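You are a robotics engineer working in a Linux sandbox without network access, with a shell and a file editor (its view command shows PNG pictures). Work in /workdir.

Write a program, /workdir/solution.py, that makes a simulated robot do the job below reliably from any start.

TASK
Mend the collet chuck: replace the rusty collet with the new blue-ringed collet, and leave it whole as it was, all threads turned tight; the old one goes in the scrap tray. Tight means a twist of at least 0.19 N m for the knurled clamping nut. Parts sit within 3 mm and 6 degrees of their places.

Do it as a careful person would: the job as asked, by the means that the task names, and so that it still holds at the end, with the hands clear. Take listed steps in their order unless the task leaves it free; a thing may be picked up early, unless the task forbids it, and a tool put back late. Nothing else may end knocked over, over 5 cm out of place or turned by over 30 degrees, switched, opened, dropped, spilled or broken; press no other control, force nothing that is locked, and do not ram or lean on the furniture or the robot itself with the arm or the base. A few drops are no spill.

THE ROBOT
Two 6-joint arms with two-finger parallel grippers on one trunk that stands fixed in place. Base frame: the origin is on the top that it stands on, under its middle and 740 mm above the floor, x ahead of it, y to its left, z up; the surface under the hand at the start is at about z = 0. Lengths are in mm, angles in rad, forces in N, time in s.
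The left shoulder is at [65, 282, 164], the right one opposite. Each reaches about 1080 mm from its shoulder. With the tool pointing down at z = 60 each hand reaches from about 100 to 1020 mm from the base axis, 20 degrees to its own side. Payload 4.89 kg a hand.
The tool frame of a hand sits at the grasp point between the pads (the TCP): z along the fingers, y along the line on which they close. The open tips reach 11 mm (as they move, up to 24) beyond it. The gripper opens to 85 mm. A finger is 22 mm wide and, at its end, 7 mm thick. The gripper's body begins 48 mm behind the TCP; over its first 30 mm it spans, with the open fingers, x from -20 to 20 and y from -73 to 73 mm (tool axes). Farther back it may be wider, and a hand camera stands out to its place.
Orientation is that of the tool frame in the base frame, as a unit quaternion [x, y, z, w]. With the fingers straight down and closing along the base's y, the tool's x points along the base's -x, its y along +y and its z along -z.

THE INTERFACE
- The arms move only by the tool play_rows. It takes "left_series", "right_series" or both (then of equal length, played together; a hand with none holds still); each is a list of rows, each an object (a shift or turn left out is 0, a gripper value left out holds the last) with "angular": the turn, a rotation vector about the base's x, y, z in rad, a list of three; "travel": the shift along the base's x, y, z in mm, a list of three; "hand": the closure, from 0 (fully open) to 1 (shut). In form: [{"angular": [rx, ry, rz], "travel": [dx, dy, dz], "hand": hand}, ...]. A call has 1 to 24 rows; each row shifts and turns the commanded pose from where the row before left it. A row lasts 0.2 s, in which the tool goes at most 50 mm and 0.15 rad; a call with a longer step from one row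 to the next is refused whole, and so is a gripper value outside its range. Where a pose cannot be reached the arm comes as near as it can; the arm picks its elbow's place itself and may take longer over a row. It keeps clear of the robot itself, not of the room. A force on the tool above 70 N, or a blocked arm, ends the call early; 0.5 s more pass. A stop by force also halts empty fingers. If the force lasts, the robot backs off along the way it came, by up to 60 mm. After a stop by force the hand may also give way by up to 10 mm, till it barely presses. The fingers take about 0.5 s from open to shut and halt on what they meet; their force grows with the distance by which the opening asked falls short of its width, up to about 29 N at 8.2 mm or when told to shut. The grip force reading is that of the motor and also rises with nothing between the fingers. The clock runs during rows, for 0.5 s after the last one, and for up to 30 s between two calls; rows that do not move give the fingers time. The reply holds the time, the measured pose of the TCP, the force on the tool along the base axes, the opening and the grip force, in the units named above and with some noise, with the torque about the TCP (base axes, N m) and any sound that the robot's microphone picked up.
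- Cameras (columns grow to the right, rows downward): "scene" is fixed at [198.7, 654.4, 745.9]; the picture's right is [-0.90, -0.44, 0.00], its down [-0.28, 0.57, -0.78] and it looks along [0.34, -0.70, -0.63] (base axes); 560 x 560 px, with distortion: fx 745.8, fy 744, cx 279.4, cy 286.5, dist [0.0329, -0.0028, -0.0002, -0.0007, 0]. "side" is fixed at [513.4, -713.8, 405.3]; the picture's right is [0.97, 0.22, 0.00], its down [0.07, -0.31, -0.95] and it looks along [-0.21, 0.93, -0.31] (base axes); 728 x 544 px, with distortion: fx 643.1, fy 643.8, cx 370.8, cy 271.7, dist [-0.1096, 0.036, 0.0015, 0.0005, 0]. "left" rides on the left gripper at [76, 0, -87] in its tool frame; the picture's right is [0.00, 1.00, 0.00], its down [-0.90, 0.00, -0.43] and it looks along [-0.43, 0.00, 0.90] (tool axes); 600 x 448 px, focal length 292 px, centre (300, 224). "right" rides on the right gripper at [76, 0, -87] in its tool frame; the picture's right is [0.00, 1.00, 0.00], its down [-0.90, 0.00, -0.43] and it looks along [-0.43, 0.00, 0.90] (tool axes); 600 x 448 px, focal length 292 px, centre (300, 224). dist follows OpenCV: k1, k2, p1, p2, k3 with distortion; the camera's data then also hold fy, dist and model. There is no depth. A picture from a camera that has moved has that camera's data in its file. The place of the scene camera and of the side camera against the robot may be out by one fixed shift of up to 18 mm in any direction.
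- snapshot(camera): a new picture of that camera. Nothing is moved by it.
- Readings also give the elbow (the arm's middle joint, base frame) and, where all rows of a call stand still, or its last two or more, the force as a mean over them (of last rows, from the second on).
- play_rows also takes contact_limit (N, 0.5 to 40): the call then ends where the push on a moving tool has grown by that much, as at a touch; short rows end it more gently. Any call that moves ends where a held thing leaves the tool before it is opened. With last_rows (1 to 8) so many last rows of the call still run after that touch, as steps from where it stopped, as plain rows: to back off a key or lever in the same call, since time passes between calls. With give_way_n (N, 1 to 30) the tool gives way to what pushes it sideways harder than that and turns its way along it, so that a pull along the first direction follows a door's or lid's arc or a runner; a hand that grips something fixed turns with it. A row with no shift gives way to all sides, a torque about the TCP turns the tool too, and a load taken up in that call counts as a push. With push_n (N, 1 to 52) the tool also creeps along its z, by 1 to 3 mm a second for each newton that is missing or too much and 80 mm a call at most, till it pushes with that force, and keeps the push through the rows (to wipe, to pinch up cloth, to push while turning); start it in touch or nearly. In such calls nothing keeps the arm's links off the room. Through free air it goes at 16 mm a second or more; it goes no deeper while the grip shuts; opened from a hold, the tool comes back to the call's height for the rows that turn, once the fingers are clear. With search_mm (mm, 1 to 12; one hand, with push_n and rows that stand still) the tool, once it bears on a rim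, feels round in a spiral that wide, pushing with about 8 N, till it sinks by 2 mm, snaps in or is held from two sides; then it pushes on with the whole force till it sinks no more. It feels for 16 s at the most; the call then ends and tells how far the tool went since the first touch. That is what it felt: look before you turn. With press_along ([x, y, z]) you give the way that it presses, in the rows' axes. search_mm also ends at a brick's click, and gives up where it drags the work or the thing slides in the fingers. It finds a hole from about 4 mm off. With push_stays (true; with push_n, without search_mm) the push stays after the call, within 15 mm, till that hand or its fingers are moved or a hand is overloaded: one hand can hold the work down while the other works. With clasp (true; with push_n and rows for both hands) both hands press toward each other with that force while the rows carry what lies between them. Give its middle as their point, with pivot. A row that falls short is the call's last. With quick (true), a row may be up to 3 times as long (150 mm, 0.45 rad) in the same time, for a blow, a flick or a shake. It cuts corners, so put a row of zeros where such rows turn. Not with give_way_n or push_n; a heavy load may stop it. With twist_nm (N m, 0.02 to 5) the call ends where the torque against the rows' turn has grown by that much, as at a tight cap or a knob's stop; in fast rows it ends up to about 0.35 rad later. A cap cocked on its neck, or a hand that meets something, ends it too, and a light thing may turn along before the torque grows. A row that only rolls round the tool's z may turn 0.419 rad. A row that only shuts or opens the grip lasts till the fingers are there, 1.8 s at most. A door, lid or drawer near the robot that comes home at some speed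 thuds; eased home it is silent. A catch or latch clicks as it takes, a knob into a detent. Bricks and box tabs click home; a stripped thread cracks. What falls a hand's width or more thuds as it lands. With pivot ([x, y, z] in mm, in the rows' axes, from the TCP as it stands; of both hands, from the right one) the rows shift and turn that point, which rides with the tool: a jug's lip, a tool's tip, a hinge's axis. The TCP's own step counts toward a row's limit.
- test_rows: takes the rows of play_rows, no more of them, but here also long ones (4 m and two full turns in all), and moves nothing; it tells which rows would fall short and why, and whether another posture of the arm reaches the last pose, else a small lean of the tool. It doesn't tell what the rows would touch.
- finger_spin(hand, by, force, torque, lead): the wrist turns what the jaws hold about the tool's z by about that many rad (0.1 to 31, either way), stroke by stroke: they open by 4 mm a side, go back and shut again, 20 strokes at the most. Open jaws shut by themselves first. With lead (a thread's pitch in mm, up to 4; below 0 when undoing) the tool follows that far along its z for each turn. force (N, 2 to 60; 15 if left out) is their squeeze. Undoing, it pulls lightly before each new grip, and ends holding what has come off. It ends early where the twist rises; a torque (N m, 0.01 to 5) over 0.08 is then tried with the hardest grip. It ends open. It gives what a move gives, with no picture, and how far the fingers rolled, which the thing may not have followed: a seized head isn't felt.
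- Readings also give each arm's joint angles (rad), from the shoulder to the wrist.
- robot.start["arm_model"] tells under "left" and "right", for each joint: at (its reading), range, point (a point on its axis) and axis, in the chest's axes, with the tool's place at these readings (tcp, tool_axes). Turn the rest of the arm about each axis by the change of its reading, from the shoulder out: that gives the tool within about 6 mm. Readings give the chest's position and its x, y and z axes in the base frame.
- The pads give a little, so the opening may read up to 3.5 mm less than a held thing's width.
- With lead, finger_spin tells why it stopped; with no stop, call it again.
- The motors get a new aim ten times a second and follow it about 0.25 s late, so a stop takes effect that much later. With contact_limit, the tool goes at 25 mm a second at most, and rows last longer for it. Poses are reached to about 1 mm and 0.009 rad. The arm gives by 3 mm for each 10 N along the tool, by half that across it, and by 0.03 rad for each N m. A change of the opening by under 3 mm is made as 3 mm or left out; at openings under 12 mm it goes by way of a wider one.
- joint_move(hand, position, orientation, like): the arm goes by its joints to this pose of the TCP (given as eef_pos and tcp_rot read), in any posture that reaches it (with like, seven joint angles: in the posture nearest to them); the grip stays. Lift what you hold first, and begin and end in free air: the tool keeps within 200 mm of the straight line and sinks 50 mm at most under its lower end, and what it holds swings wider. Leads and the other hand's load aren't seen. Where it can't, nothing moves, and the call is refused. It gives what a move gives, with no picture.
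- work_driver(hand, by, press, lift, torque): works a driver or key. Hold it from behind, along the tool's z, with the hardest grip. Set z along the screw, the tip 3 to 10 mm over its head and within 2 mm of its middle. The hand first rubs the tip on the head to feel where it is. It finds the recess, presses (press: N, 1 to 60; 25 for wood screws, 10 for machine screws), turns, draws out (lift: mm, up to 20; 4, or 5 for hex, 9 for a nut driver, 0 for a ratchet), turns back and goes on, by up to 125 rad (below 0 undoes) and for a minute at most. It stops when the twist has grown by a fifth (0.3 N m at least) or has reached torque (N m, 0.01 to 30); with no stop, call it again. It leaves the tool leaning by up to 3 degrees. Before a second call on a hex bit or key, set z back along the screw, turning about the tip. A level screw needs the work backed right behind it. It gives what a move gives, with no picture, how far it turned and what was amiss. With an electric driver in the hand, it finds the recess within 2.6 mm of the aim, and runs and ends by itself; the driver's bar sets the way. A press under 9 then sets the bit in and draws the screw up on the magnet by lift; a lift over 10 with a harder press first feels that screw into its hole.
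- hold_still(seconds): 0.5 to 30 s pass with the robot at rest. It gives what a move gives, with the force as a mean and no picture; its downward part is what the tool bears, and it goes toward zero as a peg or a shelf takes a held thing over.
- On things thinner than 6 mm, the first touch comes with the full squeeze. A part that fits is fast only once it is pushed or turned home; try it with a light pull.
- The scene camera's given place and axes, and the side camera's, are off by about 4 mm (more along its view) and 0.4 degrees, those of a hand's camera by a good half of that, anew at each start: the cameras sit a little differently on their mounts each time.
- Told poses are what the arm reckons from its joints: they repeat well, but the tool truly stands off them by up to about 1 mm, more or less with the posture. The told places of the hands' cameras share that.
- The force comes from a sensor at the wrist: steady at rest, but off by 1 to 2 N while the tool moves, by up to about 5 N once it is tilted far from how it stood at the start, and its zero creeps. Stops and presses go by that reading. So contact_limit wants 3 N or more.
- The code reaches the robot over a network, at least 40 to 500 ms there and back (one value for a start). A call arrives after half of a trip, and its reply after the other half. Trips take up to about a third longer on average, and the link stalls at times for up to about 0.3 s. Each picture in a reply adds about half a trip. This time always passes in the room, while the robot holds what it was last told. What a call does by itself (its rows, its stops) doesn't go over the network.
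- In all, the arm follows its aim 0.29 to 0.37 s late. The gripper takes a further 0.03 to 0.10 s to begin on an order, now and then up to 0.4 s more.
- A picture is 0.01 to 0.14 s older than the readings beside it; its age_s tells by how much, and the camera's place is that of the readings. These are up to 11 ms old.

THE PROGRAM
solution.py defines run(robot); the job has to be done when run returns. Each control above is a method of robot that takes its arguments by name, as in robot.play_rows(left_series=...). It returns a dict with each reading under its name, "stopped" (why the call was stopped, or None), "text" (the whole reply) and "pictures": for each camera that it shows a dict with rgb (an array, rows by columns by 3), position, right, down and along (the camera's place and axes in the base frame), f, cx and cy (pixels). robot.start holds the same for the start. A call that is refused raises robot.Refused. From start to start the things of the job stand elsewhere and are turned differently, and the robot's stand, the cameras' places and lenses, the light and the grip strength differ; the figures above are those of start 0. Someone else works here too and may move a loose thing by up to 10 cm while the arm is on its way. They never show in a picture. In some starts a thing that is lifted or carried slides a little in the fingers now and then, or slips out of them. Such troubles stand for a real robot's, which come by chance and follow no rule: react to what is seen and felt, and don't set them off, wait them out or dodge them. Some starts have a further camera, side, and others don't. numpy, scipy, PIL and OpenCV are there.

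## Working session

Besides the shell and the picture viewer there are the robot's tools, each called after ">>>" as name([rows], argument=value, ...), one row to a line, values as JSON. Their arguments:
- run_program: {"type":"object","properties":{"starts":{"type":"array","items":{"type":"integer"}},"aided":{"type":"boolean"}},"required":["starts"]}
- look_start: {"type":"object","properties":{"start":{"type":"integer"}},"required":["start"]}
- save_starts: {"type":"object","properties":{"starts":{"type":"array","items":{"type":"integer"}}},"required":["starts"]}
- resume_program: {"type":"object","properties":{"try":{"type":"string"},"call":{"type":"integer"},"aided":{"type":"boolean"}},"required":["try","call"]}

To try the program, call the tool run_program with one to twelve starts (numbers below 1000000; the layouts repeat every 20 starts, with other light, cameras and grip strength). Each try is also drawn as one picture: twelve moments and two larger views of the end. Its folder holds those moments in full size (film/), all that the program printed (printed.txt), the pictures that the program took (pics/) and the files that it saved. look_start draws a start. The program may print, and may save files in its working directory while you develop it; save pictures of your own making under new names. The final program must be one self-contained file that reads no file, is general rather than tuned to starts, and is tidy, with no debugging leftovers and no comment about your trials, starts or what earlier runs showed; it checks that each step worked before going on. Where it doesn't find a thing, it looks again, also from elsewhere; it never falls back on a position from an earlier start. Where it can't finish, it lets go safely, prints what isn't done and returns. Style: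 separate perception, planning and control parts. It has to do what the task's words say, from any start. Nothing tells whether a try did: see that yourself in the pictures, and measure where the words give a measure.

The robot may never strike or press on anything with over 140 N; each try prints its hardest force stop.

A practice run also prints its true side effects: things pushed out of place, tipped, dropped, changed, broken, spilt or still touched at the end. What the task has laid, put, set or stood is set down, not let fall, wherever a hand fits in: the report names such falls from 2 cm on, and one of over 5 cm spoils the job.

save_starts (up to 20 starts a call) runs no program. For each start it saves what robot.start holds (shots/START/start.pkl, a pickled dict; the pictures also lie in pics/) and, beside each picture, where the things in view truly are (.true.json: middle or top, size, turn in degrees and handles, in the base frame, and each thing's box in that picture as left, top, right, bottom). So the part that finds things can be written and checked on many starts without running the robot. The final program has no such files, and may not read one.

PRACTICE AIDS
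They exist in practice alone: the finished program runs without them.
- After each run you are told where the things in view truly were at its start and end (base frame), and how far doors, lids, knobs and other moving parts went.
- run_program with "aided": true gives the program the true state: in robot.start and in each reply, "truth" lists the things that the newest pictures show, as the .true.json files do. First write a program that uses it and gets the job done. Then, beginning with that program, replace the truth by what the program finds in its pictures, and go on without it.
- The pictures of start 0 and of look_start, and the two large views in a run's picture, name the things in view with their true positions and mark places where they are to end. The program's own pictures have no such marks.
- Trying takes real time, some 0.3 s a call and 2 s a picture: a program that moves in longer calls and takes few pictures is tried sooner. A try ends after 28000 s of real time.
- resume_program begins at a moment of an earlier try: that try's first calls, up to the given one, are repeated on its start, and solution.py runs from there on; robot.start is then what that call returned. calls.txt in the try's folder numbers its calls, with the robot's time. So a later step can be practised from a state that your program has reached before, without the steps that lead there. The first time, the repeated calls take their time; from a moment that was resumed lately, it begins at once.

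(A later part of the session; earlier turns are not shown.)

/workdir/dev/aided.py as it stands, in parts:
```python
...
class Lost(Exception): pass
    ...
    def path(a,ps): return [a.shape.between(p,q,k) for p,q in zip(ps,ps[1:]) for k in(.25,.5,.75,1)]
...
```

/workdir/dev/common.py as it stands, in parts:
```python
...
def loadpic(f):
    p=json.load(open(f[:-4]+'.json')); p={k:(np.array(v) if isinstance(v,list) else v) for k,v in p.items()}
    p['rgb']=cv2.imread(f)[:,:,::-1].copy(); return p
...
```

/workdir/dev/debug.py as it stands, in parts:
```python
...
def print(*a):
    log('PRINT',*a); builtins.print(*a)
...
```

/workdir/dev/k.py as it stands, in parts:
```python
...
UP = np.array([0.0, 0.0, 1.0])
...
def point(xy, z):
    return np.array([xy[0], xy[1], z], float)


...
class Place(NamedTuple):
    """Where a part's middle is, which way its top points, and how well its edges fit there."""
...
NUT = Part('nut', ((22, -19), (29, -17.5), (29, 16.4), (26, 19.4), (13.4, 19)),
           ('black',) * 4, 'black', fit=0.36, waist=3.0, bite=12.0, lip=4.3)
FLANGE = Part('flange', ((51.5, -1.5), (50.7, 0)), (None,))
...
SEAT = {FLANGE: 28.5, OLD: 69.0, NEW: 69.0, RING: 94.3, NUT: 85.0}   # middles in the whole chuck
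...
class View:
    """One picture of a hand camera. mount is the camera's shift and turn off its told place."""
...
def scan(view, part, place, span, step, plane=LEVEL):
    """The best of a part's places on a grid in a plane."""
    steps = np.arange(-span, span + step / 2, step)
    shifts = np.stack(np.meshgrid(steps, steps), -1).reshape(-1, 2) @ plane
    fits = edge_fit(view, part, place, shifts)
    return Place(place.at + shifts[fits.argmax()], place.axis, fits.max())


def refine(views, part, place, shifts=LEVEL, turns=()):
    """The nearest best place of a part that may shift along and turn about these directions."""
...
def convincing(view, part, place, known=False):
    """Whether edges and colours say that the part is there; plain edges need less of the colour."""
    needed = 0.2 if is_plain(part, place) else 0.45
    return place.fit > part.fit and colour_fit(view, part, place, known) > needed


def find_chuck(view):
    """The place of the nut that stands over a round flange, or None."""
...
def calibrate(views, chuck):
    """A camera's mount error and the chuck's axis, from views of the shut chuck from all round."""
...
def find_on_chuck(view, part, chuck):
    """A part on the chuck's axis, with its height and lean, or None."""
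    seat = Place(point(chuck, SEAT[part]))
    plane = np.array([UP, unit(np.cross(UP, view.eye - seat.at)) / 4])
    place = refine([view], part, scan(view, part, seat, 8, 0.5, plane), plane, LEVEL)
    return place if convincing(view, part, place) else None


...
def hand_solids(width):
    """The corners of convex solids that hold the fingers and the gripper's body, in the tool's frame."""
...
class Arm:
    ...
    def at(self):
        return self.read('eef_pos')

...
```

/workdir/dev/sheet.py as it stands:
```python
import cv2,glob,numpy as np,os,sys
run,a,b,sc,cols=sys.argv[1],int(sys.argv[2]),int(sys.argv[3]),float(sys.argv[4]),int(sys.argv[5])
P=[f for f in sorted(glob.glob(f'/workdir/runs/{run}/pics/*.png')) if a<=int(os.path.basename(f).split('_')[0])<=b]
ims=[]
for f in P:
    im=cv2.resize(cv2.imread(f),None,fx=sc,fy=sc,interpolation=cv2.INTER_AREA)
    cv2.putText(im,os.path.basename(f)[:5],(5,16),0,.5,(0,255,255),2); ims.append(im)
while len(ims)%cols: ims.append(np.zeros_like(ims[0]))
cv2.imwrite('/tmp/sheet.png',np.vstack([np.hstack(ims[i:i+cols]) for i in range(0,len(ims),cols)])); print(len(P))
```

>>> run_program(starts=[142,143,144,145,146,147,148,149,150,151])

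```text
start 142: the program ran to its end; ended at 594 s after 220 calls; force stops 0; side effects: none; picture: runs/048_start142/film.png
truly, at the start (base frame, mm): new blue-ringed collet middle [167.0, 64.0, 22.0], turned 103.0 degrees; brass thrust ring middle [320.0, 0.0, 94.0], turned -90.0 degrees; knurled clamping nut middle [320.0, 0.0, 85.0], turned -90.0 degrees; scrap tray top [233.0, -177.0, 4.0], turned -133.0 degrees; leaflet middle [648.0, 111.0, 133.0], turned -100.0 degrees; new green-ringed collet middle [340.0, 186.0, 27.0], turned -90.0 degrees; new yellow-ringed collet middle [340.0, 314.0, 27.0], turned -90.0 degrees
truly, at the end (base frame, mm): new blue-ringed collet middle [320.0, -1.0, 69.0], turned 79.0 degrees; brass thrust ring middle [320.0, -1.0, 94.0], turned -90.0 degrees; knurled clamping nut middle [320.0, 0.0, 85.0], turned 3.0 degrees; rusty collet middle [234.0, -175.0, 26.0], turned -113.0 degrees; scrap tray top [233.0, -177.0, 4.0], turned -133.0 degrees; new green-ringed collet middle [340.0, 186.0, 27.0], turned -90.0 degrees; scrap tray middle [233.0, -177.0, 15.0], turned -133.0 degrees; leaflet middle [648.0, 111.0, 133.0], turned -100.0 degrees; new yellow-ringed collet middle [340.0, 314.0, 27.0], turned -90.0 degrees
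Done: find the chuck, the scrap tray and the new collet.
Done: take off the nut.
Done: take off the thrust ring.
Done: put the rusty collet in the tray.
Done: put in the new collet.
Done: put on the thrust ring.
Done: put on the nut and tighten it.
The nut bore a twist of 0.30 N m.

start 143: the program ran to its end; ended at 539 s after 193 calls; force stops 0; side effects: none; picture: runs/048_start143/film.png
truly, at the start (base frame, mm): new blue-ringed collet middle [264.0, 285.0, 22.0], turned 158.0 degrees; brass thrust ring middle [320.0, 50.0, 94.0], turned -90.0 degrees; knurled clamping nut middle [320.0, 50.0, 85.0], turned -90.0 degrees; rusty collet middle [320.0, 50.0, 69.0], turned -90.0 degrees; scrap tray top [243.0, -128.0, 4.0], turned -103.0 degrees; leaflet middle [565.0, 144.0, 133.0], turned -108.0 degrees; masking tape middle [660.0, 570.0, 13.0], turned -72.0 degrees; new yellow-ringed collet middle [340.0, 364.0, 27.0], turned -90.0 degrees; new green-ringed collet middle [340.0, 236.0, 27.0], turned -90.0 degrees; scrap tray middle [243.0, -128.0, 15.0], turned -103.0 degrees
truly, at the end (base frame, mm): new blue-ringed collet middle [320.0, 50.0, 69.0], turned 113.0 degrees; brass thrust ring middle [320.0, 49.0, 94.0], turned -117.0 degrees; knurled clamping nut middle [320.0, 50.0, 85.0], turned -42.0 degrees; rusty collet middle [240.0, -129.0, 26.0], turned -113.0 degrees; scrap tray top [243.0, -128.0, 4.0], turned -103.0 degrees; new green-ringed collet middle [340.0, 236.0, 27.0], turned -90.0 degrees; scrap tray middle [243.0, -128.0, 15.0], turned -103.0 degrees; leaflet middle [565.0, 144.0, 133.0], turned -108.0 degrees; new yellow-ringed collet middle [340.0, 364.0, 27.0], turned -90.0 degrees
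Done: find the chuck, the scrap tray and the new collet.
Done: take off the nut.
Done: take off the thrust ring.
Done: put the rusty collet in the tray.
Done: put in the new collet.
Done: put on the thrust ring.
Done: put on the nut and tighten it.
The nut bore a twist of 0.34 N m.

start 144: the program ran to its end; ended at 663 s after 226 calls; force stops 0; side effects: none; picture: runs/048_start144/film.png
truly, at the start (base frame, mm): new blue-ringed collet middle [98.0, 235.0, 22.0], turned -154.0 degrees; brass thrust ring middle [220.0, 100.0, 94.0], turned -90.0 degrees; knurled clamping nut middle [220.0, 100.0, 85.0], turned -90.0 degrees; rusty collet middle [220.0, 100.0, 69.0], turned -90.0 degrees; scrap tray top [204.0, -133.0, 4.0], turned -61.0 degrees; masking tape middle [560.0, 620.0, 13.0], turned -72.0 degrees; leaflet middle [497.0, 158.0, 133.0], turned -82.0 degrees; new yellow-ringed collet middle [240.0, 414.0, 27.0], turned -90.0 degrees; new green-ringed collet middle [240.0, 286.0, 27.0], turned -90.0 degrees; scrap tray middle [204.0, -133.0, 15.0], turned -61.0 degrees
truly, at the end (base frame, mm): new blue-ringed collet middle [220.0, 100.0, 69.0], turned -130.0 degrees; brass thrust ring middle [220.0, 100.0, 94.0], turned -135.0 degrees; knurled clamping nut middle [220.0, 100.0, 85.0], turned -45.0 degrees; rusty collet middle [204.0, -136.0, 26.0], turned -113.0 degrees; scrap tray top [204.0, -133.0, 4.0], turned -61.0 degrees; new green-ringed collet middle [240.0, 286.0, 27.0], turned -90.0 degrees; leaflet middle [497.0, 158.0, 133.0], turned -82.0 degrees; scrap tray middle [204.0, -133.0, 15.0], turned -61.0 degrees; new yellow-ringed collet middle [240.0, 414.0, 27.0], turned -90.0 degrees
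Done: find the chuck, the scrap tray and the new collet.
Done: take off the nut.
Done: take off the thrust ring.
Done: put the rusty collet in the tray.
Done: put in the new collet.
Done: put on the thrust ring.
Done: put on the nut and tighten it.
The nut bore a twist of 0.40 N m.

start 145: the program ran to its end; ended at 578 s after 205 calls; force stops 0; side effects: none; picture: runs/048_start145/film.png
truly, at the start (base frame, mm): new blue-ringed collet middle [299.0, 114.0, 22.0], turned -141.0 degrees; brass thrust ring middle [170.0, 0.0, 94.0], turned -90.0 degrees; knurled clamping nut middle [170.0, 0.0, 85.0], turned -90.0 degrees; rusty collet middle [170.0, 0.0, 69.0], turned -90.0 degrees; scrap tray top [63.0, -184.0, 4.0], turned -117.0 degrees; leaflet middle [474.0, -11.0, 133.0], turned -79.0 degrees; masking tape middle [510.0, 520.0, 13.0], turned -72.0 degrees; new green-ringed collet middle [190.0, 186.0, 27.0], turned -90.0 degrees; new yellow-ringed collet middle [190.0, 314.0, 27.0], turned -90.0 degrees
truly, at the end (base frame, mm): new blue-ringed collet middle [170.0, 0.0, 69.0], turned -163.0 degrees; brass thrust ring middle [169.0, 0.0, 94.0], turned -90.0 degrees; knurled clamping nut middle [170.0, 0.0, 85.0], turned 76.0 degrees; rusty collet middle [63.0, -181.0, 26.0], turned -158.0 degrees; scrap tray top [63.0, -184.0, 4.0], turned -117.0 degrees; new green-ringed collet middle [190.0, 186.0, 27.0], turned -90.0 degrees; leaflet middle [474.0, -11.0, 133.0], turned -79.0 degrees; scrap tray middle [63.0, -184.0, 15.0], turned -117.0 degrees; new yellow-ringed collet middle [190.0, 314.0, 27.0], turned -90.0 degrees
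Done: find the chuck, the scrap tray and the new collet.
Done: take off the nut.
Done: take off the thrust ring.
Done: put the rusty collet in the tray.
Done: put in the new collet.
Done: put on the thrust ring.
Done: put on the nut and tighten it.
The nut bore a twist of 0.35 N m.

start 146: the program ran to its end; ended at 581 s after 209 calls; force stops 0; side effects: none; picture: runs/048_start146/film.png
truly, at the start (base frame, mm): new blue-ringed collet middle [344.0, -167.0, 22.0], turned 119.0 degrees; brass thrust ring middle [220.0, -100.0, 94.0], turned -90.0 degrees; knurled clamping nut middle [220.0, -100.0, 85.0], turned -90.0 degrees; rusty collet middle [220.0, -100.0, 69.0], turned -90.0 degrees; scrap tray top [249.0, -386.0, 4.0], turned -98.0 degrees; leaflet middle [535.0, -118.0, 133.0], turned -103.0 degrees; new green-ringed collet middle [240.0, 86.0, 27.0], turned -90.0 degrees; scrap tray middle [249.0, -386.0, 15.0], turned -98.0 degrees
truly, at the end (base frame, mm): new blue-ringed collet middle [220.0, -100.0, 69.0], turned 119.0 degrees; brass thrust ring middle [220.0, -100.0, 94.0], turned -113.0 degrees; knurled clamping nut middle [220.0, -100.0, 85.0], turned 3.0 degrees; rusty collet middle [248.0, -387.0, 26.0], turned -135.0 degrees; scrap tray top [249.0, -386.0, 4.0], turned -98.0 degrees; new green-ringed collet middle [240.0, 86.0, 27.0], turned -90.0 degrees; leaflet middle [535.0, -118.0, 133.0], turned -103.0 degrees; scrap tray middle [249.0, -386.0, 15.0], turned -98.0 degrees
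Done: find the chuck, the scrap tray and the new collet.
Done: take off the nut.
Done: take off the thrust ring.
Done: put the rusty collet in the tray.
Done: put in the new collet.
Done: put on the thrust ring.
Done: put on the nut and tighten it.
The nut bore a twist of 0.55 N m.

start 147: the program ran to its end; ended at 572 s after 199 calls; force stops 0; side effects: none; picture: runs/048_start147/film.png
truly, at the start (base frame, mm): new blue-ringed collet middle [402.0, 97.0, 22.0], turned -132.0 degrees; brass thrust ring middle [270.0, -50.0, 94.0], turned -90.0 degrees; knurled clamping nut middle [270.0, -50.0, 85.0], turned -90.0 degrees; rusty collet middle [270.0, -50.0, 69.0], turned -90.0 degrees; scrap tray top [342.0, -255.0, 4.0], turned -112.0 degrees; leaflet middle [593.0, -171.0, 133.0], turned -88.0 degrees; new green-ringed collet middle [290.0, 136.0, 27.0], turned -90.0 degrees; scrap tray middle [342.0, -255.0, 15.0], turned -112.0 degrees; new yellow-ringed collet middle [290.0, 264.0, 27.0], turned -90.0 degrees
truly, at the end (base frame, mm): new blue-ringed collet middle [270.0, -50.0, 69.0], turned -154.0 degrees; brass thrust ring middle [270.0, -50.0, 94.0], turned -90.0 degrees; knurled clamping nut middle [270.0, -50.0, 85.0], turned 27.0 degrees; rusty collet middle [341.0, -257.0, 26.0], turned -90.0 degrees; scrap tray top [342.0, -255.0, 4.0], turned -112.0 degrees; new green-ringed collet middle [290.0, 136.0, 27.0], turned -90.0 degrees; scrap tray middle [342.0, -255.0, 15.0], turned -112.0 degrees; leaflet middle [593.0, -171.0, 133.0], turned -88.0 degrees; new yellow-ringed collet middle [290.0, 264.0, 27.0], turned -90.0 degrees
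Done: find the chuck, the scrap tray and the new collet.
Done: take off the nut.
Done: take off the thrust ring.
Done: put the rusty collet in the tray.
Done: put in the new collet.
Done: put on the thrust ring.
Done: put on the nut and tighten it.
The nut bore a twist of 0.31 N m.

start 148: the program ran to its end; ended at 1314 s after 522 calls; force stops 0; side effects: none; picture: runs/048_start148/film.png
truly, at the start (base frame, mm): new blue-ringed collet middle [209.0, 154.0, 22.0], turned -36.0 degrees; brass thrust ring middle [320.0, -100.0, 94.0], turned -90.0 degrees; knurled clamping nut middle [320.0, -100.0, 85.0], turned -90.0 degrees; rusty collet middle [320.0, -100.0, 69.0], turned -90.0 degrees; scrap tray top [307.0, -278.0, 4.0], turned -86.0 degrees; leaflet middle [585.0, -199.0, 133.0], turned -96.0 degrees; new green-ringed collet middle [340.0, 86.0, 27.0], turned -90.0 degrees; new yellow-ringed collet middle [340.0, 214.0, 27.0], turned -90.0 degrees; scrap tray middle [307.0, -278.0, 15.0], turned -86.0 degrees
truly, at the end (base frame, mm): new blue-ringed collet middle [320.0, -100.0, 69.0], turned -138.0 degrees; brass thrust ring middle [318.0, -96.0, 95.0], turned -144.0 degrees; knurled clamping nut middle [154.0, -118.0, 19.0], turned 25.0 degrees; rusty collet middle [308.0, -281.0, 26.0], turned -82.0 degrees; scrap tray top [307.0, -278.0, 4.0], turned -86.0 degrees; new green-ringed collet middle [340.0, 86.0, 27.0], turned -90.0 degrees; scrap tray middle [307.0, -278.0, 15.0], turned -86.0 degrees; leaflet middle [585.0, -199.0, 133.0], turned -96.0 degrees; new yellow-ringed collet middle [340.0, 214.0, 27.0], turned -90.0 degrees
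Done: find the chuck, the scrap tray and the new collet.
Done: take off the nut.
The thrust ring: it slipped out of the fingers.
The thrust ring: it slipped out of the fingers.
The thrust ring is left where it fell.
Done: take off the thrust ring.
Done: put the rusty collet in the tray.
The new collet: it slipped out of the fingers.
The new collet: it slipped out of the fingers.
The new collet is left where it fell.
Done: put in the new collet.
The thrust ring: it slipped out of the fingers.
Stopped: the thrust ring is not in its place after 10 tries. Not done: put on the thrust ring; put on the nut and tighten it.

start 149: the program ran to its end; ended at 587 s after 199 calls; force stops 0; side effects: none; picture: runs/048_start149/film.png
truly, at the start (base frame, mm): new blue-ringed collet middle [375.0, 50.0, 22.0], turned 42.0 degrees; brass thrust ring middle [270.0, -50.0, 94.0], turned -90.0 degrees; knurled clamping nut middle [270.0, -50.0, 85.0], turned -90.0 degrees; rusty collet middle [270.0, -50.0, 69.0], turned -90.0 degrees; scrap tray top [186.0, -264.0, 4.0], turned -104.0 degrees; leaflet middle [563.0, -133.0, 133.0], turned -85.0 degrees; new green-ringed collet middle [290.0, 136.0, 27.0], turned -90.0 degrees
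truly, at the end (base frame, mm): new blue-ringed collet middle [270.0, -50.0, 69.0], turned 42.0 degrees; brass thrust ring middle [270.0, -50.0, 94.0], turned -67.0 degrees; knurled clamping nut middle [270.0, -50.0, 85.0], turned -44.0 degrees; rusty collet middle [187.0, -265.0, 26.0], turned -112.0 degrees; scrap tray top [187.0, -264.0, 4.0], turned -104.0 degrees; scrap tray middle [187.0, -264.0, 15.0], turned -104.0 degrees; new green-ringed collet middle [290.0, 136.0, 27.0], turned -90.0 degrees; leaflet middle [563.0, -133.0, 133.0], turned -85.0 degrees; new yellow-ringed collet middle [290.0, 264.0, 27.0], turned -90.0 degrees
Done: find the chuck, the scrap tray and the new collet.
Done: take off the nut.
Done: take off the thrust ring.
Done: put the rusty collet in the tray.
Done: put in the new collet.
Done: put on the thrust ring.
Done: put on the nut and tighten it.
The nut bore a twist of 0.61 N m.

start 150: the program ran to its end; ended at 658 s after 231 calls; force stops 0; side effects: none; picture: runs/048_start150/film.png
truly, at the start (base frame, mm): new blue-ringed collet middle [188.0, 355.0, 22.0], turned 125.0 degrees; brass thrust ring middle [270.0, 100.0, 94.0], turned -90.0 degrees; knurled clamping nut middle [270.0, 100.0, 85.0], turned -90.0 degrees; rusty collet middle [270.0, 100.0, 69.0], turned -90.0 degrees; scrap tray top [382.0, -210.0, 4.0], turned -122.0 degrees; leaflet middle [545.0, 160.0, 133.0], turned -100.0 degrees; new yellow-ringed collet middle [290.0, 414.0, 27.0], turned -90.0 degrees; new green-ringed collet middle [290.0, 286.0, 27.0], turned -90.0 degrees; scrap tray middle [382.0, -210.0, 15.0], turned -122.0 degrees; masking tape middle [610.0, 620.0, 13.0], turned -72.0 degrees
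truly, at the end (base frame, mm): new blue-ringed collet middle [270.0, 100.0, 69.0], turned 56.0 degrees; brass thrust ring middle [270.0, 100.0, 94.0], turned -113.0 degrees; knurled clamping nut middle [270.0, 100.0, 85.0], turned -19.0 degrees; rusty collet middle [384.0, -211.0, 26.0], turned -90.0 degrees; scrap tray top [382.0, -210.0, 4.0], turned -122.0 degrees; new green-ringed collet middle [290.0, 286.0, 27.0], turned -90.0 degrees; leaflet middle [545.0, 160.0, 133.0], turned -100.0 degrees; scrap tray middle [382.0, -210.0, 15.0], turned -122.0 degrees; new yellow-ringed collet middle [290.0, 414.0, 27.0], turned -90.0 degrees
Done: find the chuck, the scrap tray and the new collet.
Done: take off the nut.
Done: take off the thrust ring.
Done: put the rusty collet in the tray.
Done: put in the new collet.
Done: put on the thrust ring.
Done: put on the nut and tighten it.
The nut bore a twist of 0.28 N m.

start 151: the program ran to its end; ended at 595 s after 206 calls; force stops 0; side effects: none; picture: runs/048_start151/film.png
truly, at the start (base frame, mm): new blue-ringed collet middle [423.0, 299.0, 22.0], turned 60.0 degrees; brass thrust ring middle [320.0, 50.0, 94.0], turned -90.0 degrees; knurled clamping nut middle [320.0, 50.0, 85.0], turned -90.0 degrees; rusty collet middle [320.0, 50.0, 69.0], turned -90.0 degrees; scrap tray top [241.0, -149.0, 4.0], turned -59.0 degrees; leaflet middle [536.0, 4.0, 133.0], turned -91.0 degrees; new yellow-ringed collet middle [340.0, 364.0, 27.0], turned -90.0 degrees; new green-ringed collet middle [340.0, 236.0, 27.0], turned -90.0 degrees; masking tape middle [660.0, 570.0, 13.0], turned -72.0 degrees
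truly, at the end (base frame, mm): new blue-ringed collet middle [320.0, 50.0, 69.0], turned 15.0 degrees; brass thrust ring middle [320.0, 49.0, 94.0], turned -46.0 degrees; knurled clamping nut middle [320.0, 50.0, 85.0], turned -21.0 degrees; rusty collet middle [238.0, -148.0, 26.0], turned -89.0 degrees; scrap tray top [241.0, -149.0, 4.0], turned -59.0 degrees; leaflet middle [536.0, 4.0, 133.0], turned -91.0 degrees; new green-ringed collet middle [340.0, 236.0, 27.0], turned -90.0 degrees; scrap tray middle [241.0, -149.0, 15.0], turned -59.0 degrees; new yellow-ringed collet middle [340.0, 364.0, 27.0], turned -90.0 degrees
Done: find the chuck, the scrap tray and the new collet.
Done: take off the nut.
Done: take off the thrust ring.
Done: put the rusty collet in the tray.
Done: put in the new collet.
The thrust ring: the fingers did not get round it.
Done: put on the thrust ring.
Done: put on the nut and tighten it.
The nut bore a twist of 0.44 N m.
```

```bash
cd /workdir; cp solution.py dev/final_048.py; cp -r src dev/src_048; ls runs/048_start148/pics | grep png | tr '\n' ' '; python3 dev/sheet.py 048_start148 150 370 0.42 6
```

```text
000_left.png 000_right.png 000_scene.png 000_side.png 006_left.png 010_right.png 014_left.png 018_right.png 026_left.png 031_left.png 037_left.png 043_left.png 054_right.png 059_right.png 065_right.png 071_right.png 080_right.png 091_left.png 100_right.png 108_left.png 117_right.png 125_left.png 134_right.png 142_left.png 150_right.png 158_left.png 160_left.png 171_left.png 178_left.png 183_left.png 185_left.png 193_left.png 197_left.png 199_left.png 208_left.png 212_left.png 215_left.png 217_left.png 224_left.png 230_left.png 237_left.png 240_left.png 247_left.png 251_left.png 254_left.png 260_left.png 266_left.png 272_left.png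 274_left.png 282_left.png 288_left.png 293_left.png 295_left.png 301_left.png 309_left.png 313_left.png 317_left.png 319_left.png 327_left.png 330_left.png 332_left.png 338_left.png 345_left.png 348_left.png 356_right.png 359_right.png 361_right.png 366_right.png 375_left.png 377_left.png 383_left.png 389_left.png 395_left.png 397_left.png 405_left.png 412_left.png 417_left.png 419_left.png 424_left.png 430_left.png 436_left.png 438_left.png 446_left.png 451_left.png 453_left.png 460_left.png 466_left.png 471_left.png 473_left.png 478_left.png 485_left.png 490_left.png 492_left.png 498_left.png 505_left.png 510_left.png 512_left.png 518_left.png 524_left.png 527_left.png 529_left.png 535_left.png 542_left.png 547_left.png 552_left.png 557_left.png 559_left.png 565_left.png 571_left.png 44
```

View /tmp/sheet.png

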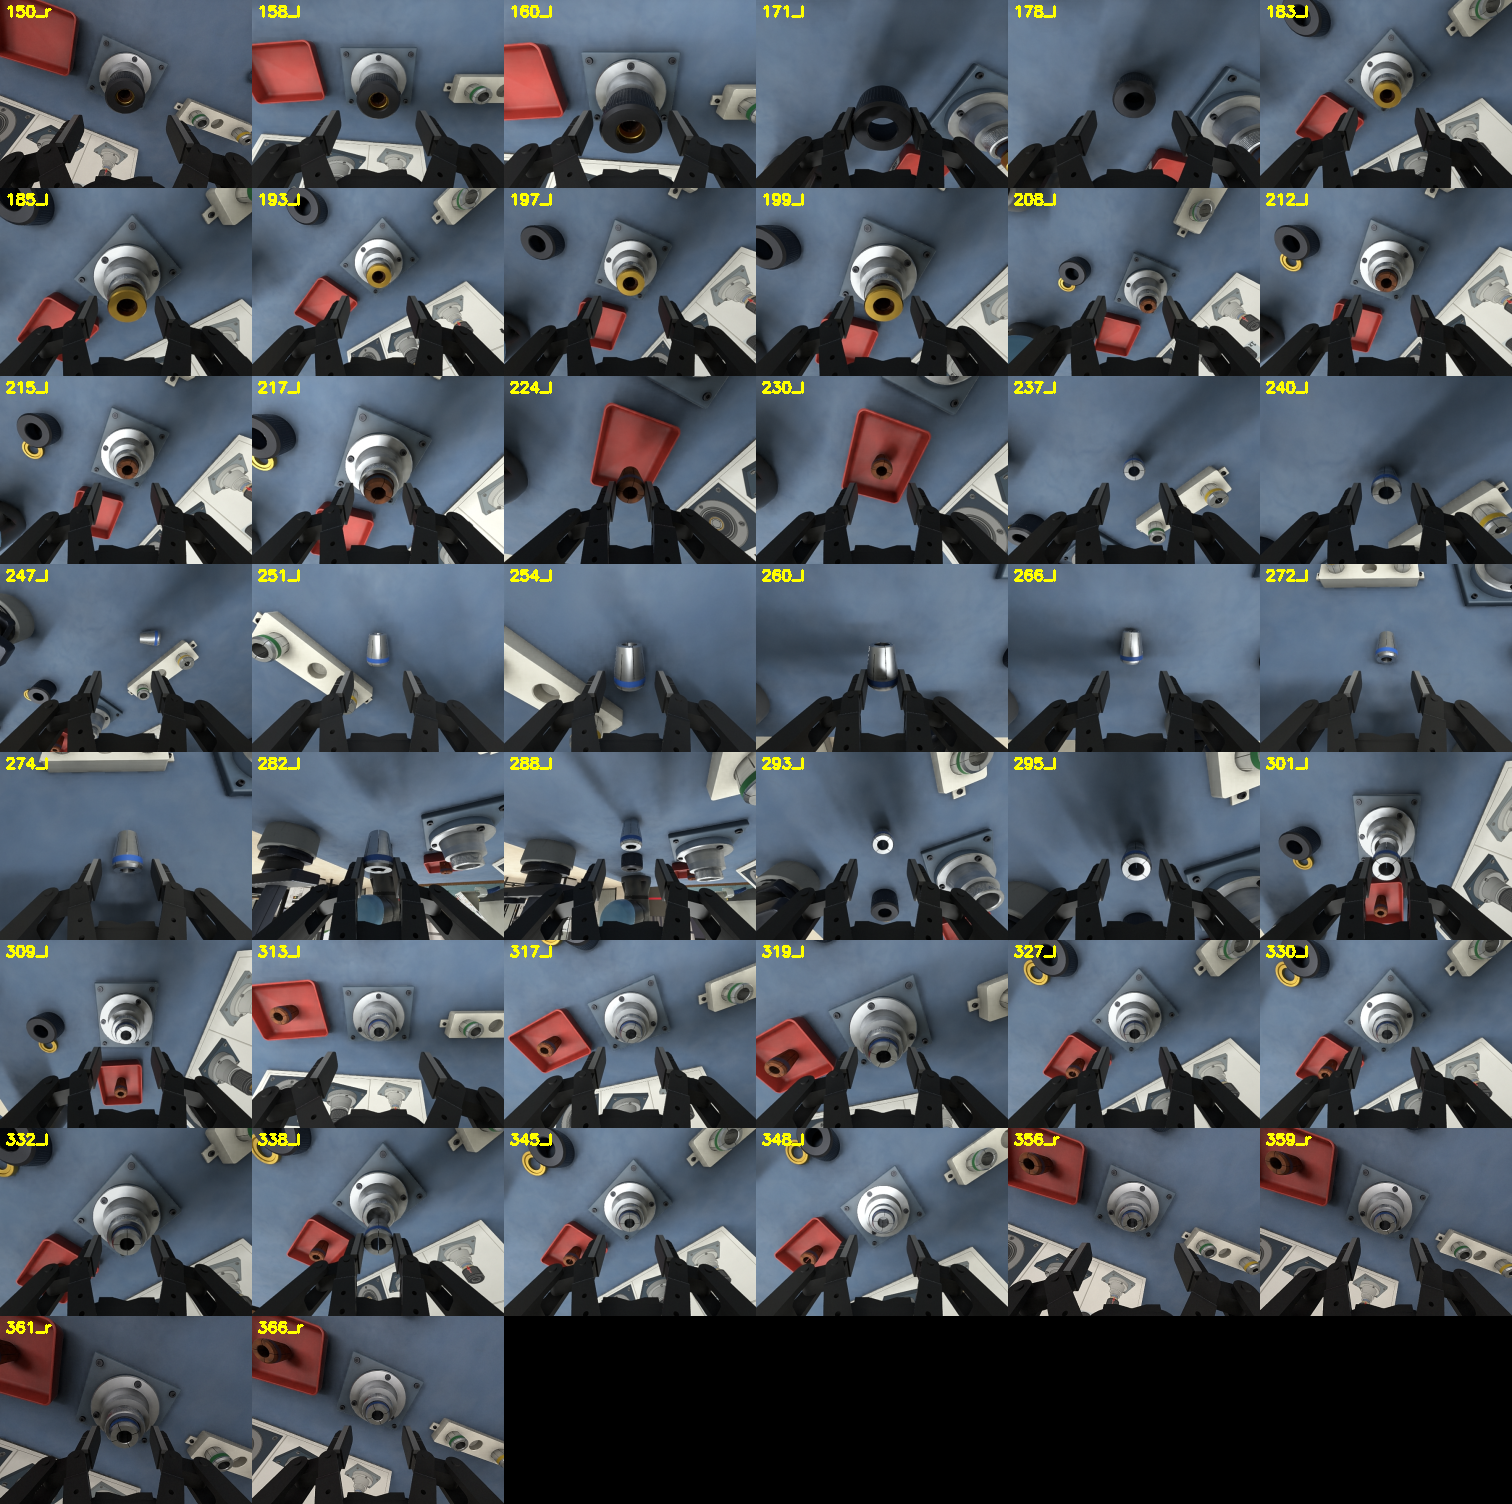

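```bash
cd /workdir; python3 dev/sheet.py 048_start148 1 145 0.42 6; cp /tmp/sheet.png /tmp/sheet1.png; python3 dev/sheet.py 048_start148 370 600 0.42 6
```

```text
20
41
```

View /tmp/sheet.png

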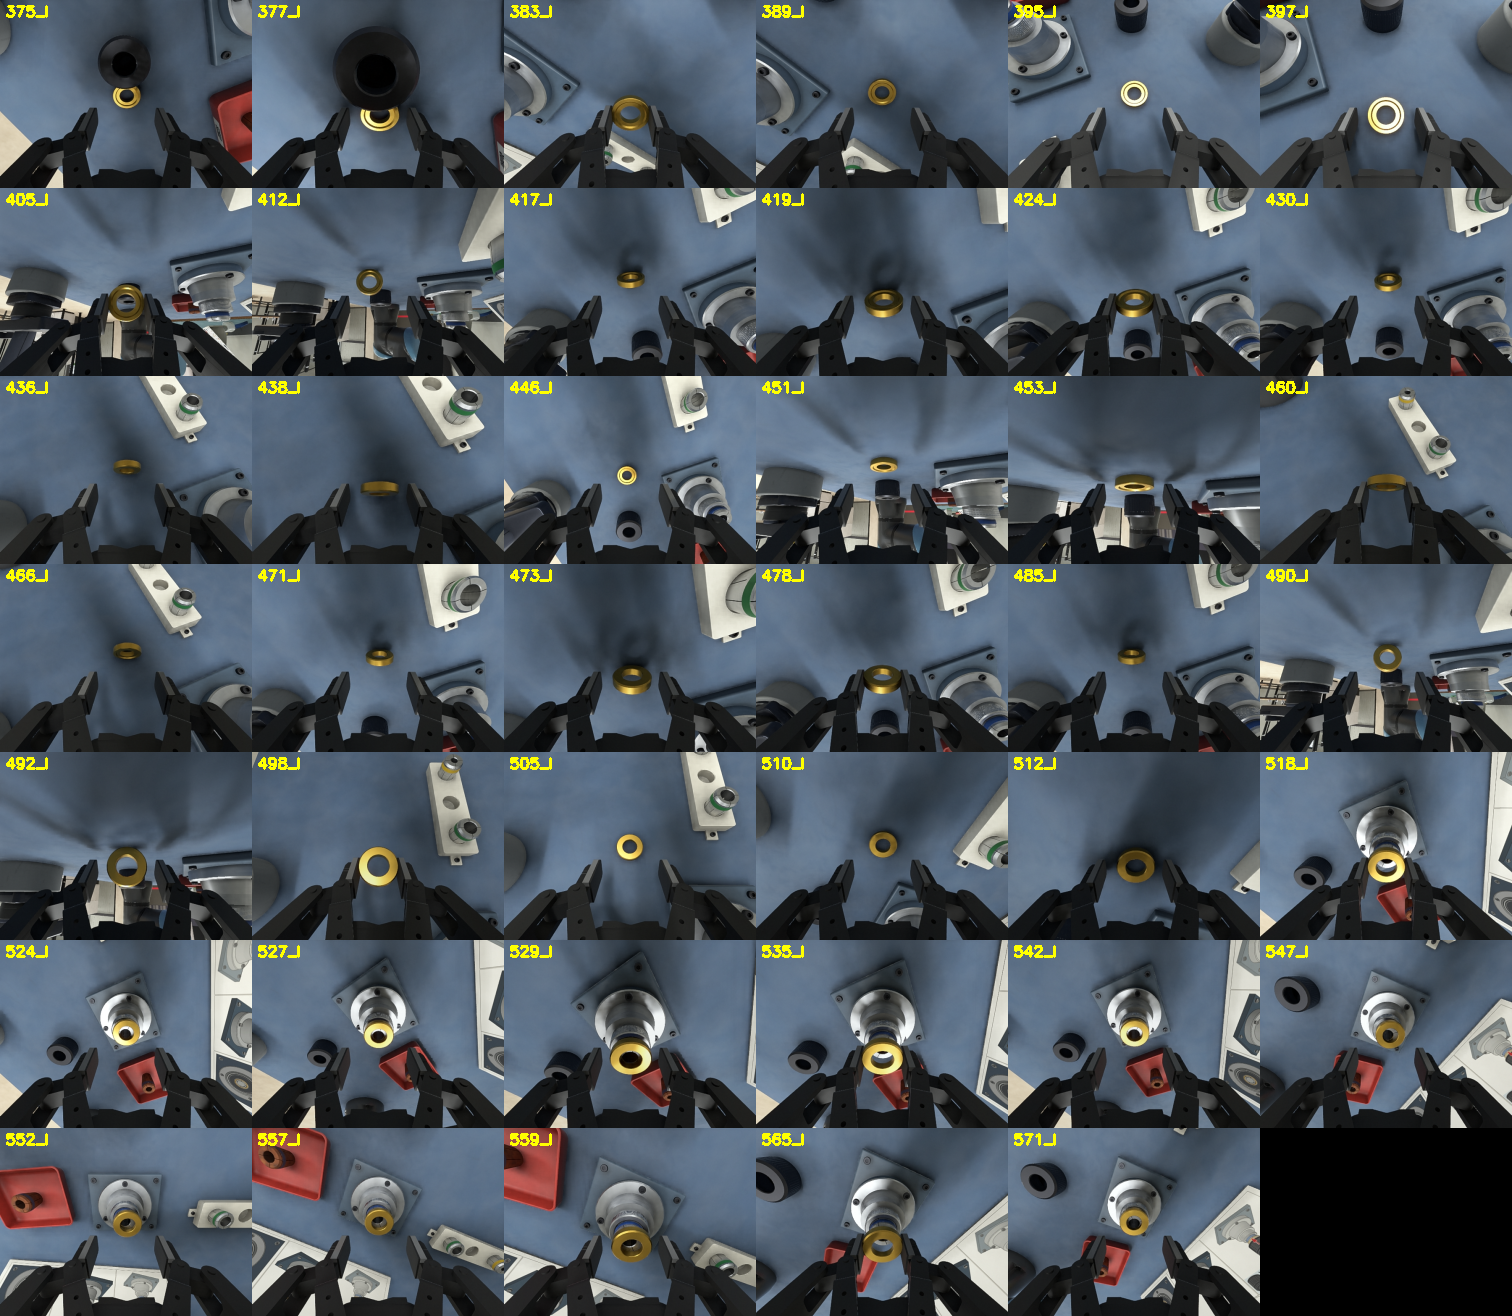

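View /tmp/sheet1.png

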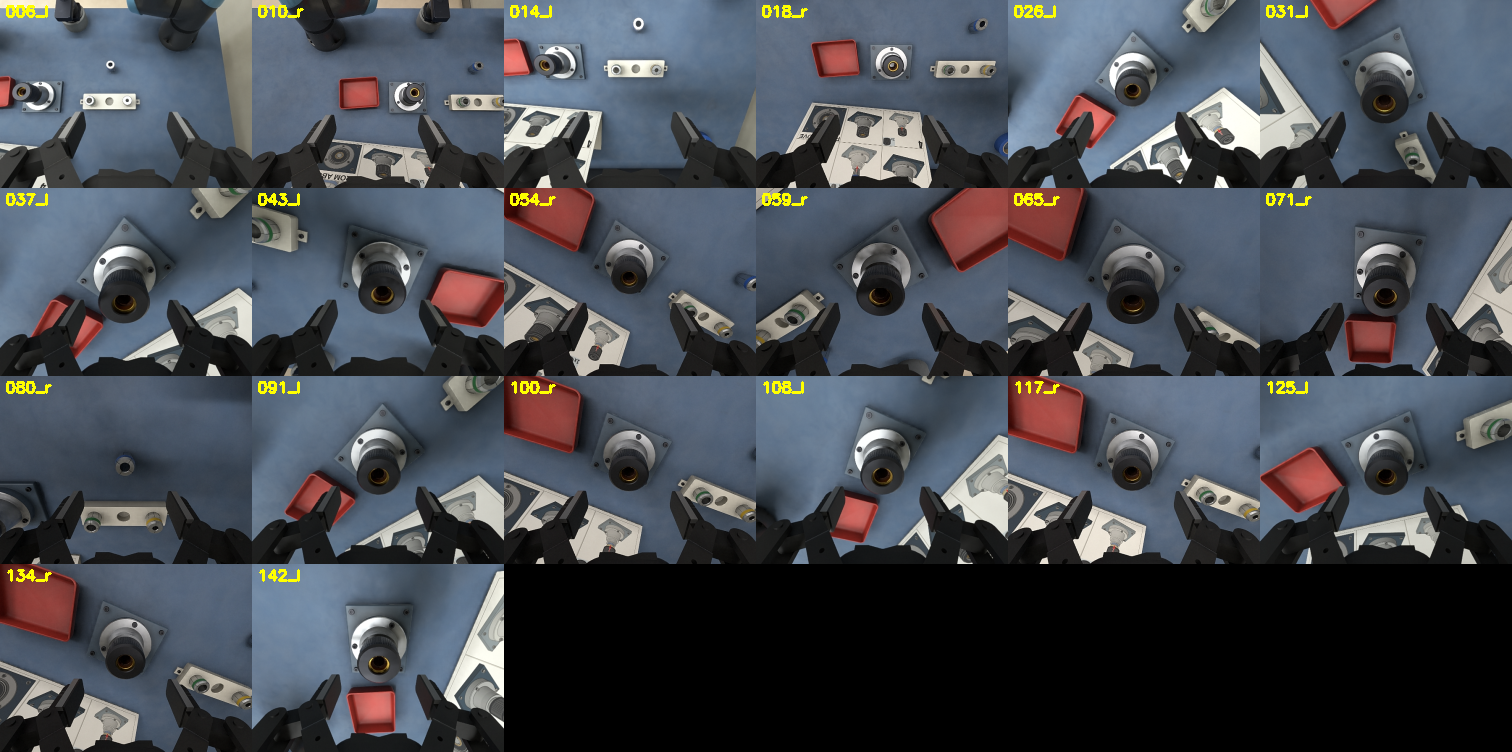

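```bash
cd /workdir/dev; cat >> common.py <<'EOF'

def rawview(f,w=85,mount=np.zeros(6)):
    import k
    p=loadpic(f)
    A=np.array([p['right'],p['down'],p['along']]); T=np.array([[0,1,0],[-.9,0,-.43],[-.43,0,.9]])
    R=k.Rotation.from_matrix(A.T@T); at=p['position']-R.apply([76,0,-87])
    v=k.View(p,mount,[at+R.apply(c) for c in k.hand_solids(w)]); v.tcp=at; v.R=R
    return v
EOF
cat > t51.py <<'EOF'
from k import *
from common import *
d='/workdir/runs/048_start148/pics/'
for side,ns in (('left',(26,31,37,43)),('right',(54,59,65,71))):
    V=[rawview(d+f'{n:03d}_{side}.png') for n in ns]
    nuts=[find_chuck(rawview(d+f)) for f in ('006_left.png','010_right.png','014_left.png','018_right.png')]
    ch=max(filter(None,nuts),key=lambda n:n.fit).at[:2]; print('seed',ch)
    for v in V:
        nut = refine([v], NUT, scan(v, NUT, Place(point(ch, SEAT[NUT])), 16, 0.5), np.eye(3))
        below = Place(nut.at + (SEAT[FLANGE] - SEAT[NUT]) * UP)
        fl = refine([v], FLANGE, scan(v, FLANGE, below, 2.5, 0.5))
        print(side,nut.at.round(1),round(nut.fit,2),convincing(v,NUT,nut),fl.at.round(1),round(fl.fit,2))
    r=calibrate(V,ch); print(r)
    for v in V:
        nut = refine([v], NUT, scan(v, NUT, Place(point(r[1], SEAT[NUT])), 16, 0.5), np.eye(3)); print('  after',nut.at.round(1),round(nut.fit,2))
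    for n in (91,100,108,117,125,134,142,150,158,160):
        f=d+f'{n:03d}_{side}.png'
        if os.path.exists(f):
            v=rawview(f,79,r[0]); p=find_on_chuck(v,NUT,r[1]); q=refine([v], NUT, scan(v, NUT, Place(point(r[1], SEAT[NUT])), 16, 0.5), np.eye(3))
            print(n,p and (p.at.round(1),round(p.tilt,2),round(p.fit,2)),q.at.round(1),round(q.fit,2))
EOF
python3 t51.py
```

```text
seed [319.6 -95.8]
left [ 321.3 -101.1   78.9] 0.62 True [ 321.4 -100.8   22.4] 0.66
left [ 316.9 -101.8   84.5] 0.38 True [320.3 -98.6  28. ] 0.55
left [316.2 -96.4  85.4] 0.32 False [ 320.1 -100.3   28.9] 0.49
left [322.5 -99.9  85.1] 0.41 True [ 320.1 -101.2   28.6] 0.45
(array([-1.04986463e+00,  6.35329392e+00, -6.20468030e-01, -2.47670517e-02,
       -4.90493104e-04, -4.97803347e-04]), array([319.29043307, -99.96450072]))
  after [ 320.9 -102.1   80.5] 0.6
  after [321.9 -96.2  79.9] 0.58
  after [316.2 -96.3  85.6] 0.32
  after [ 315.5 -100.3   80.6] 0.57
91 (array([317.4, -99.9,  87.1]), 0.11, np.float64(0.47)) [ 321.7 -102.9   80.2] 0.56
108 (array([317.3, -99.2,  88.2]), 0.12, np.float64(0.47)) [ 320.4 -103.4   80.7] 0.6
125 (array([ 317.6, -100.7,   86.7]), 0.1, np.float64(0.45)) [ 322.8 -101.9   79.9] 0.53
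142 (array([319.7, -99.1,  87.1]), 0.08, np.float64(0.45)) [ 319.1 -103.7   80.6] 0.51
158 (array([ 318.6, -101.7,   85.8]), 0.07, np.float64(0.37)) [ 322.1 -100.3   85.2] 0.41
160 None [ 317.7 -100.4   85.5] 0.33
seed [319.6 -95.8]
right [323.  -98.9  81.5] 0.51 True [323.  -98.9  25. ] 0.65
right [317.1 -97.5  82.1] 0.6 True [317.7 -98.1  25.6] 0.7
right [323.4 -98.8  81.6] 0.62 True [323.4 -98.9  25.1] 0.72
right [ 319.2 -103.8   82.6] 0.57 True [ 319.8 -103.6   26.1] 0.76
(array([ 1.10405715e+00, -2.28759748e+00, -4.07854968e+00,  1.64965359e-03,
        1.63748401e-03,  1.02648430e-03]), array([ 319.64616772, -100.21129583]))
  after [ 319.7 -100.1   84.3] 0.51
  after [ 319.6 -100.1   85. ] 0.61
  after [ 319.9 -100.    84.5] 0.63
  after [ 319.6 -100.1   85.4] 0.57
100 (array([ 319.4, -100.3,   84.5]), 0.02, np.float64(0.57)) [ 319.6 -100.    84.3] 0.56
117 (array([ 319.5, -100.3,   84.9]), 0.02, np.float64(0.59)) [ 319.8 -100.    84.6] 0.58
134 (array([ 319.5, -100.1,   84.8]), 0.01, np.float64(0.59)) [ 319.7 -100.    84.6] 0.59
150 (array([ 319.5, -100.3,   84.7]), 0.01, np.float64(0.58)) [ 319.8 -100.3   84.4] 0.57
```

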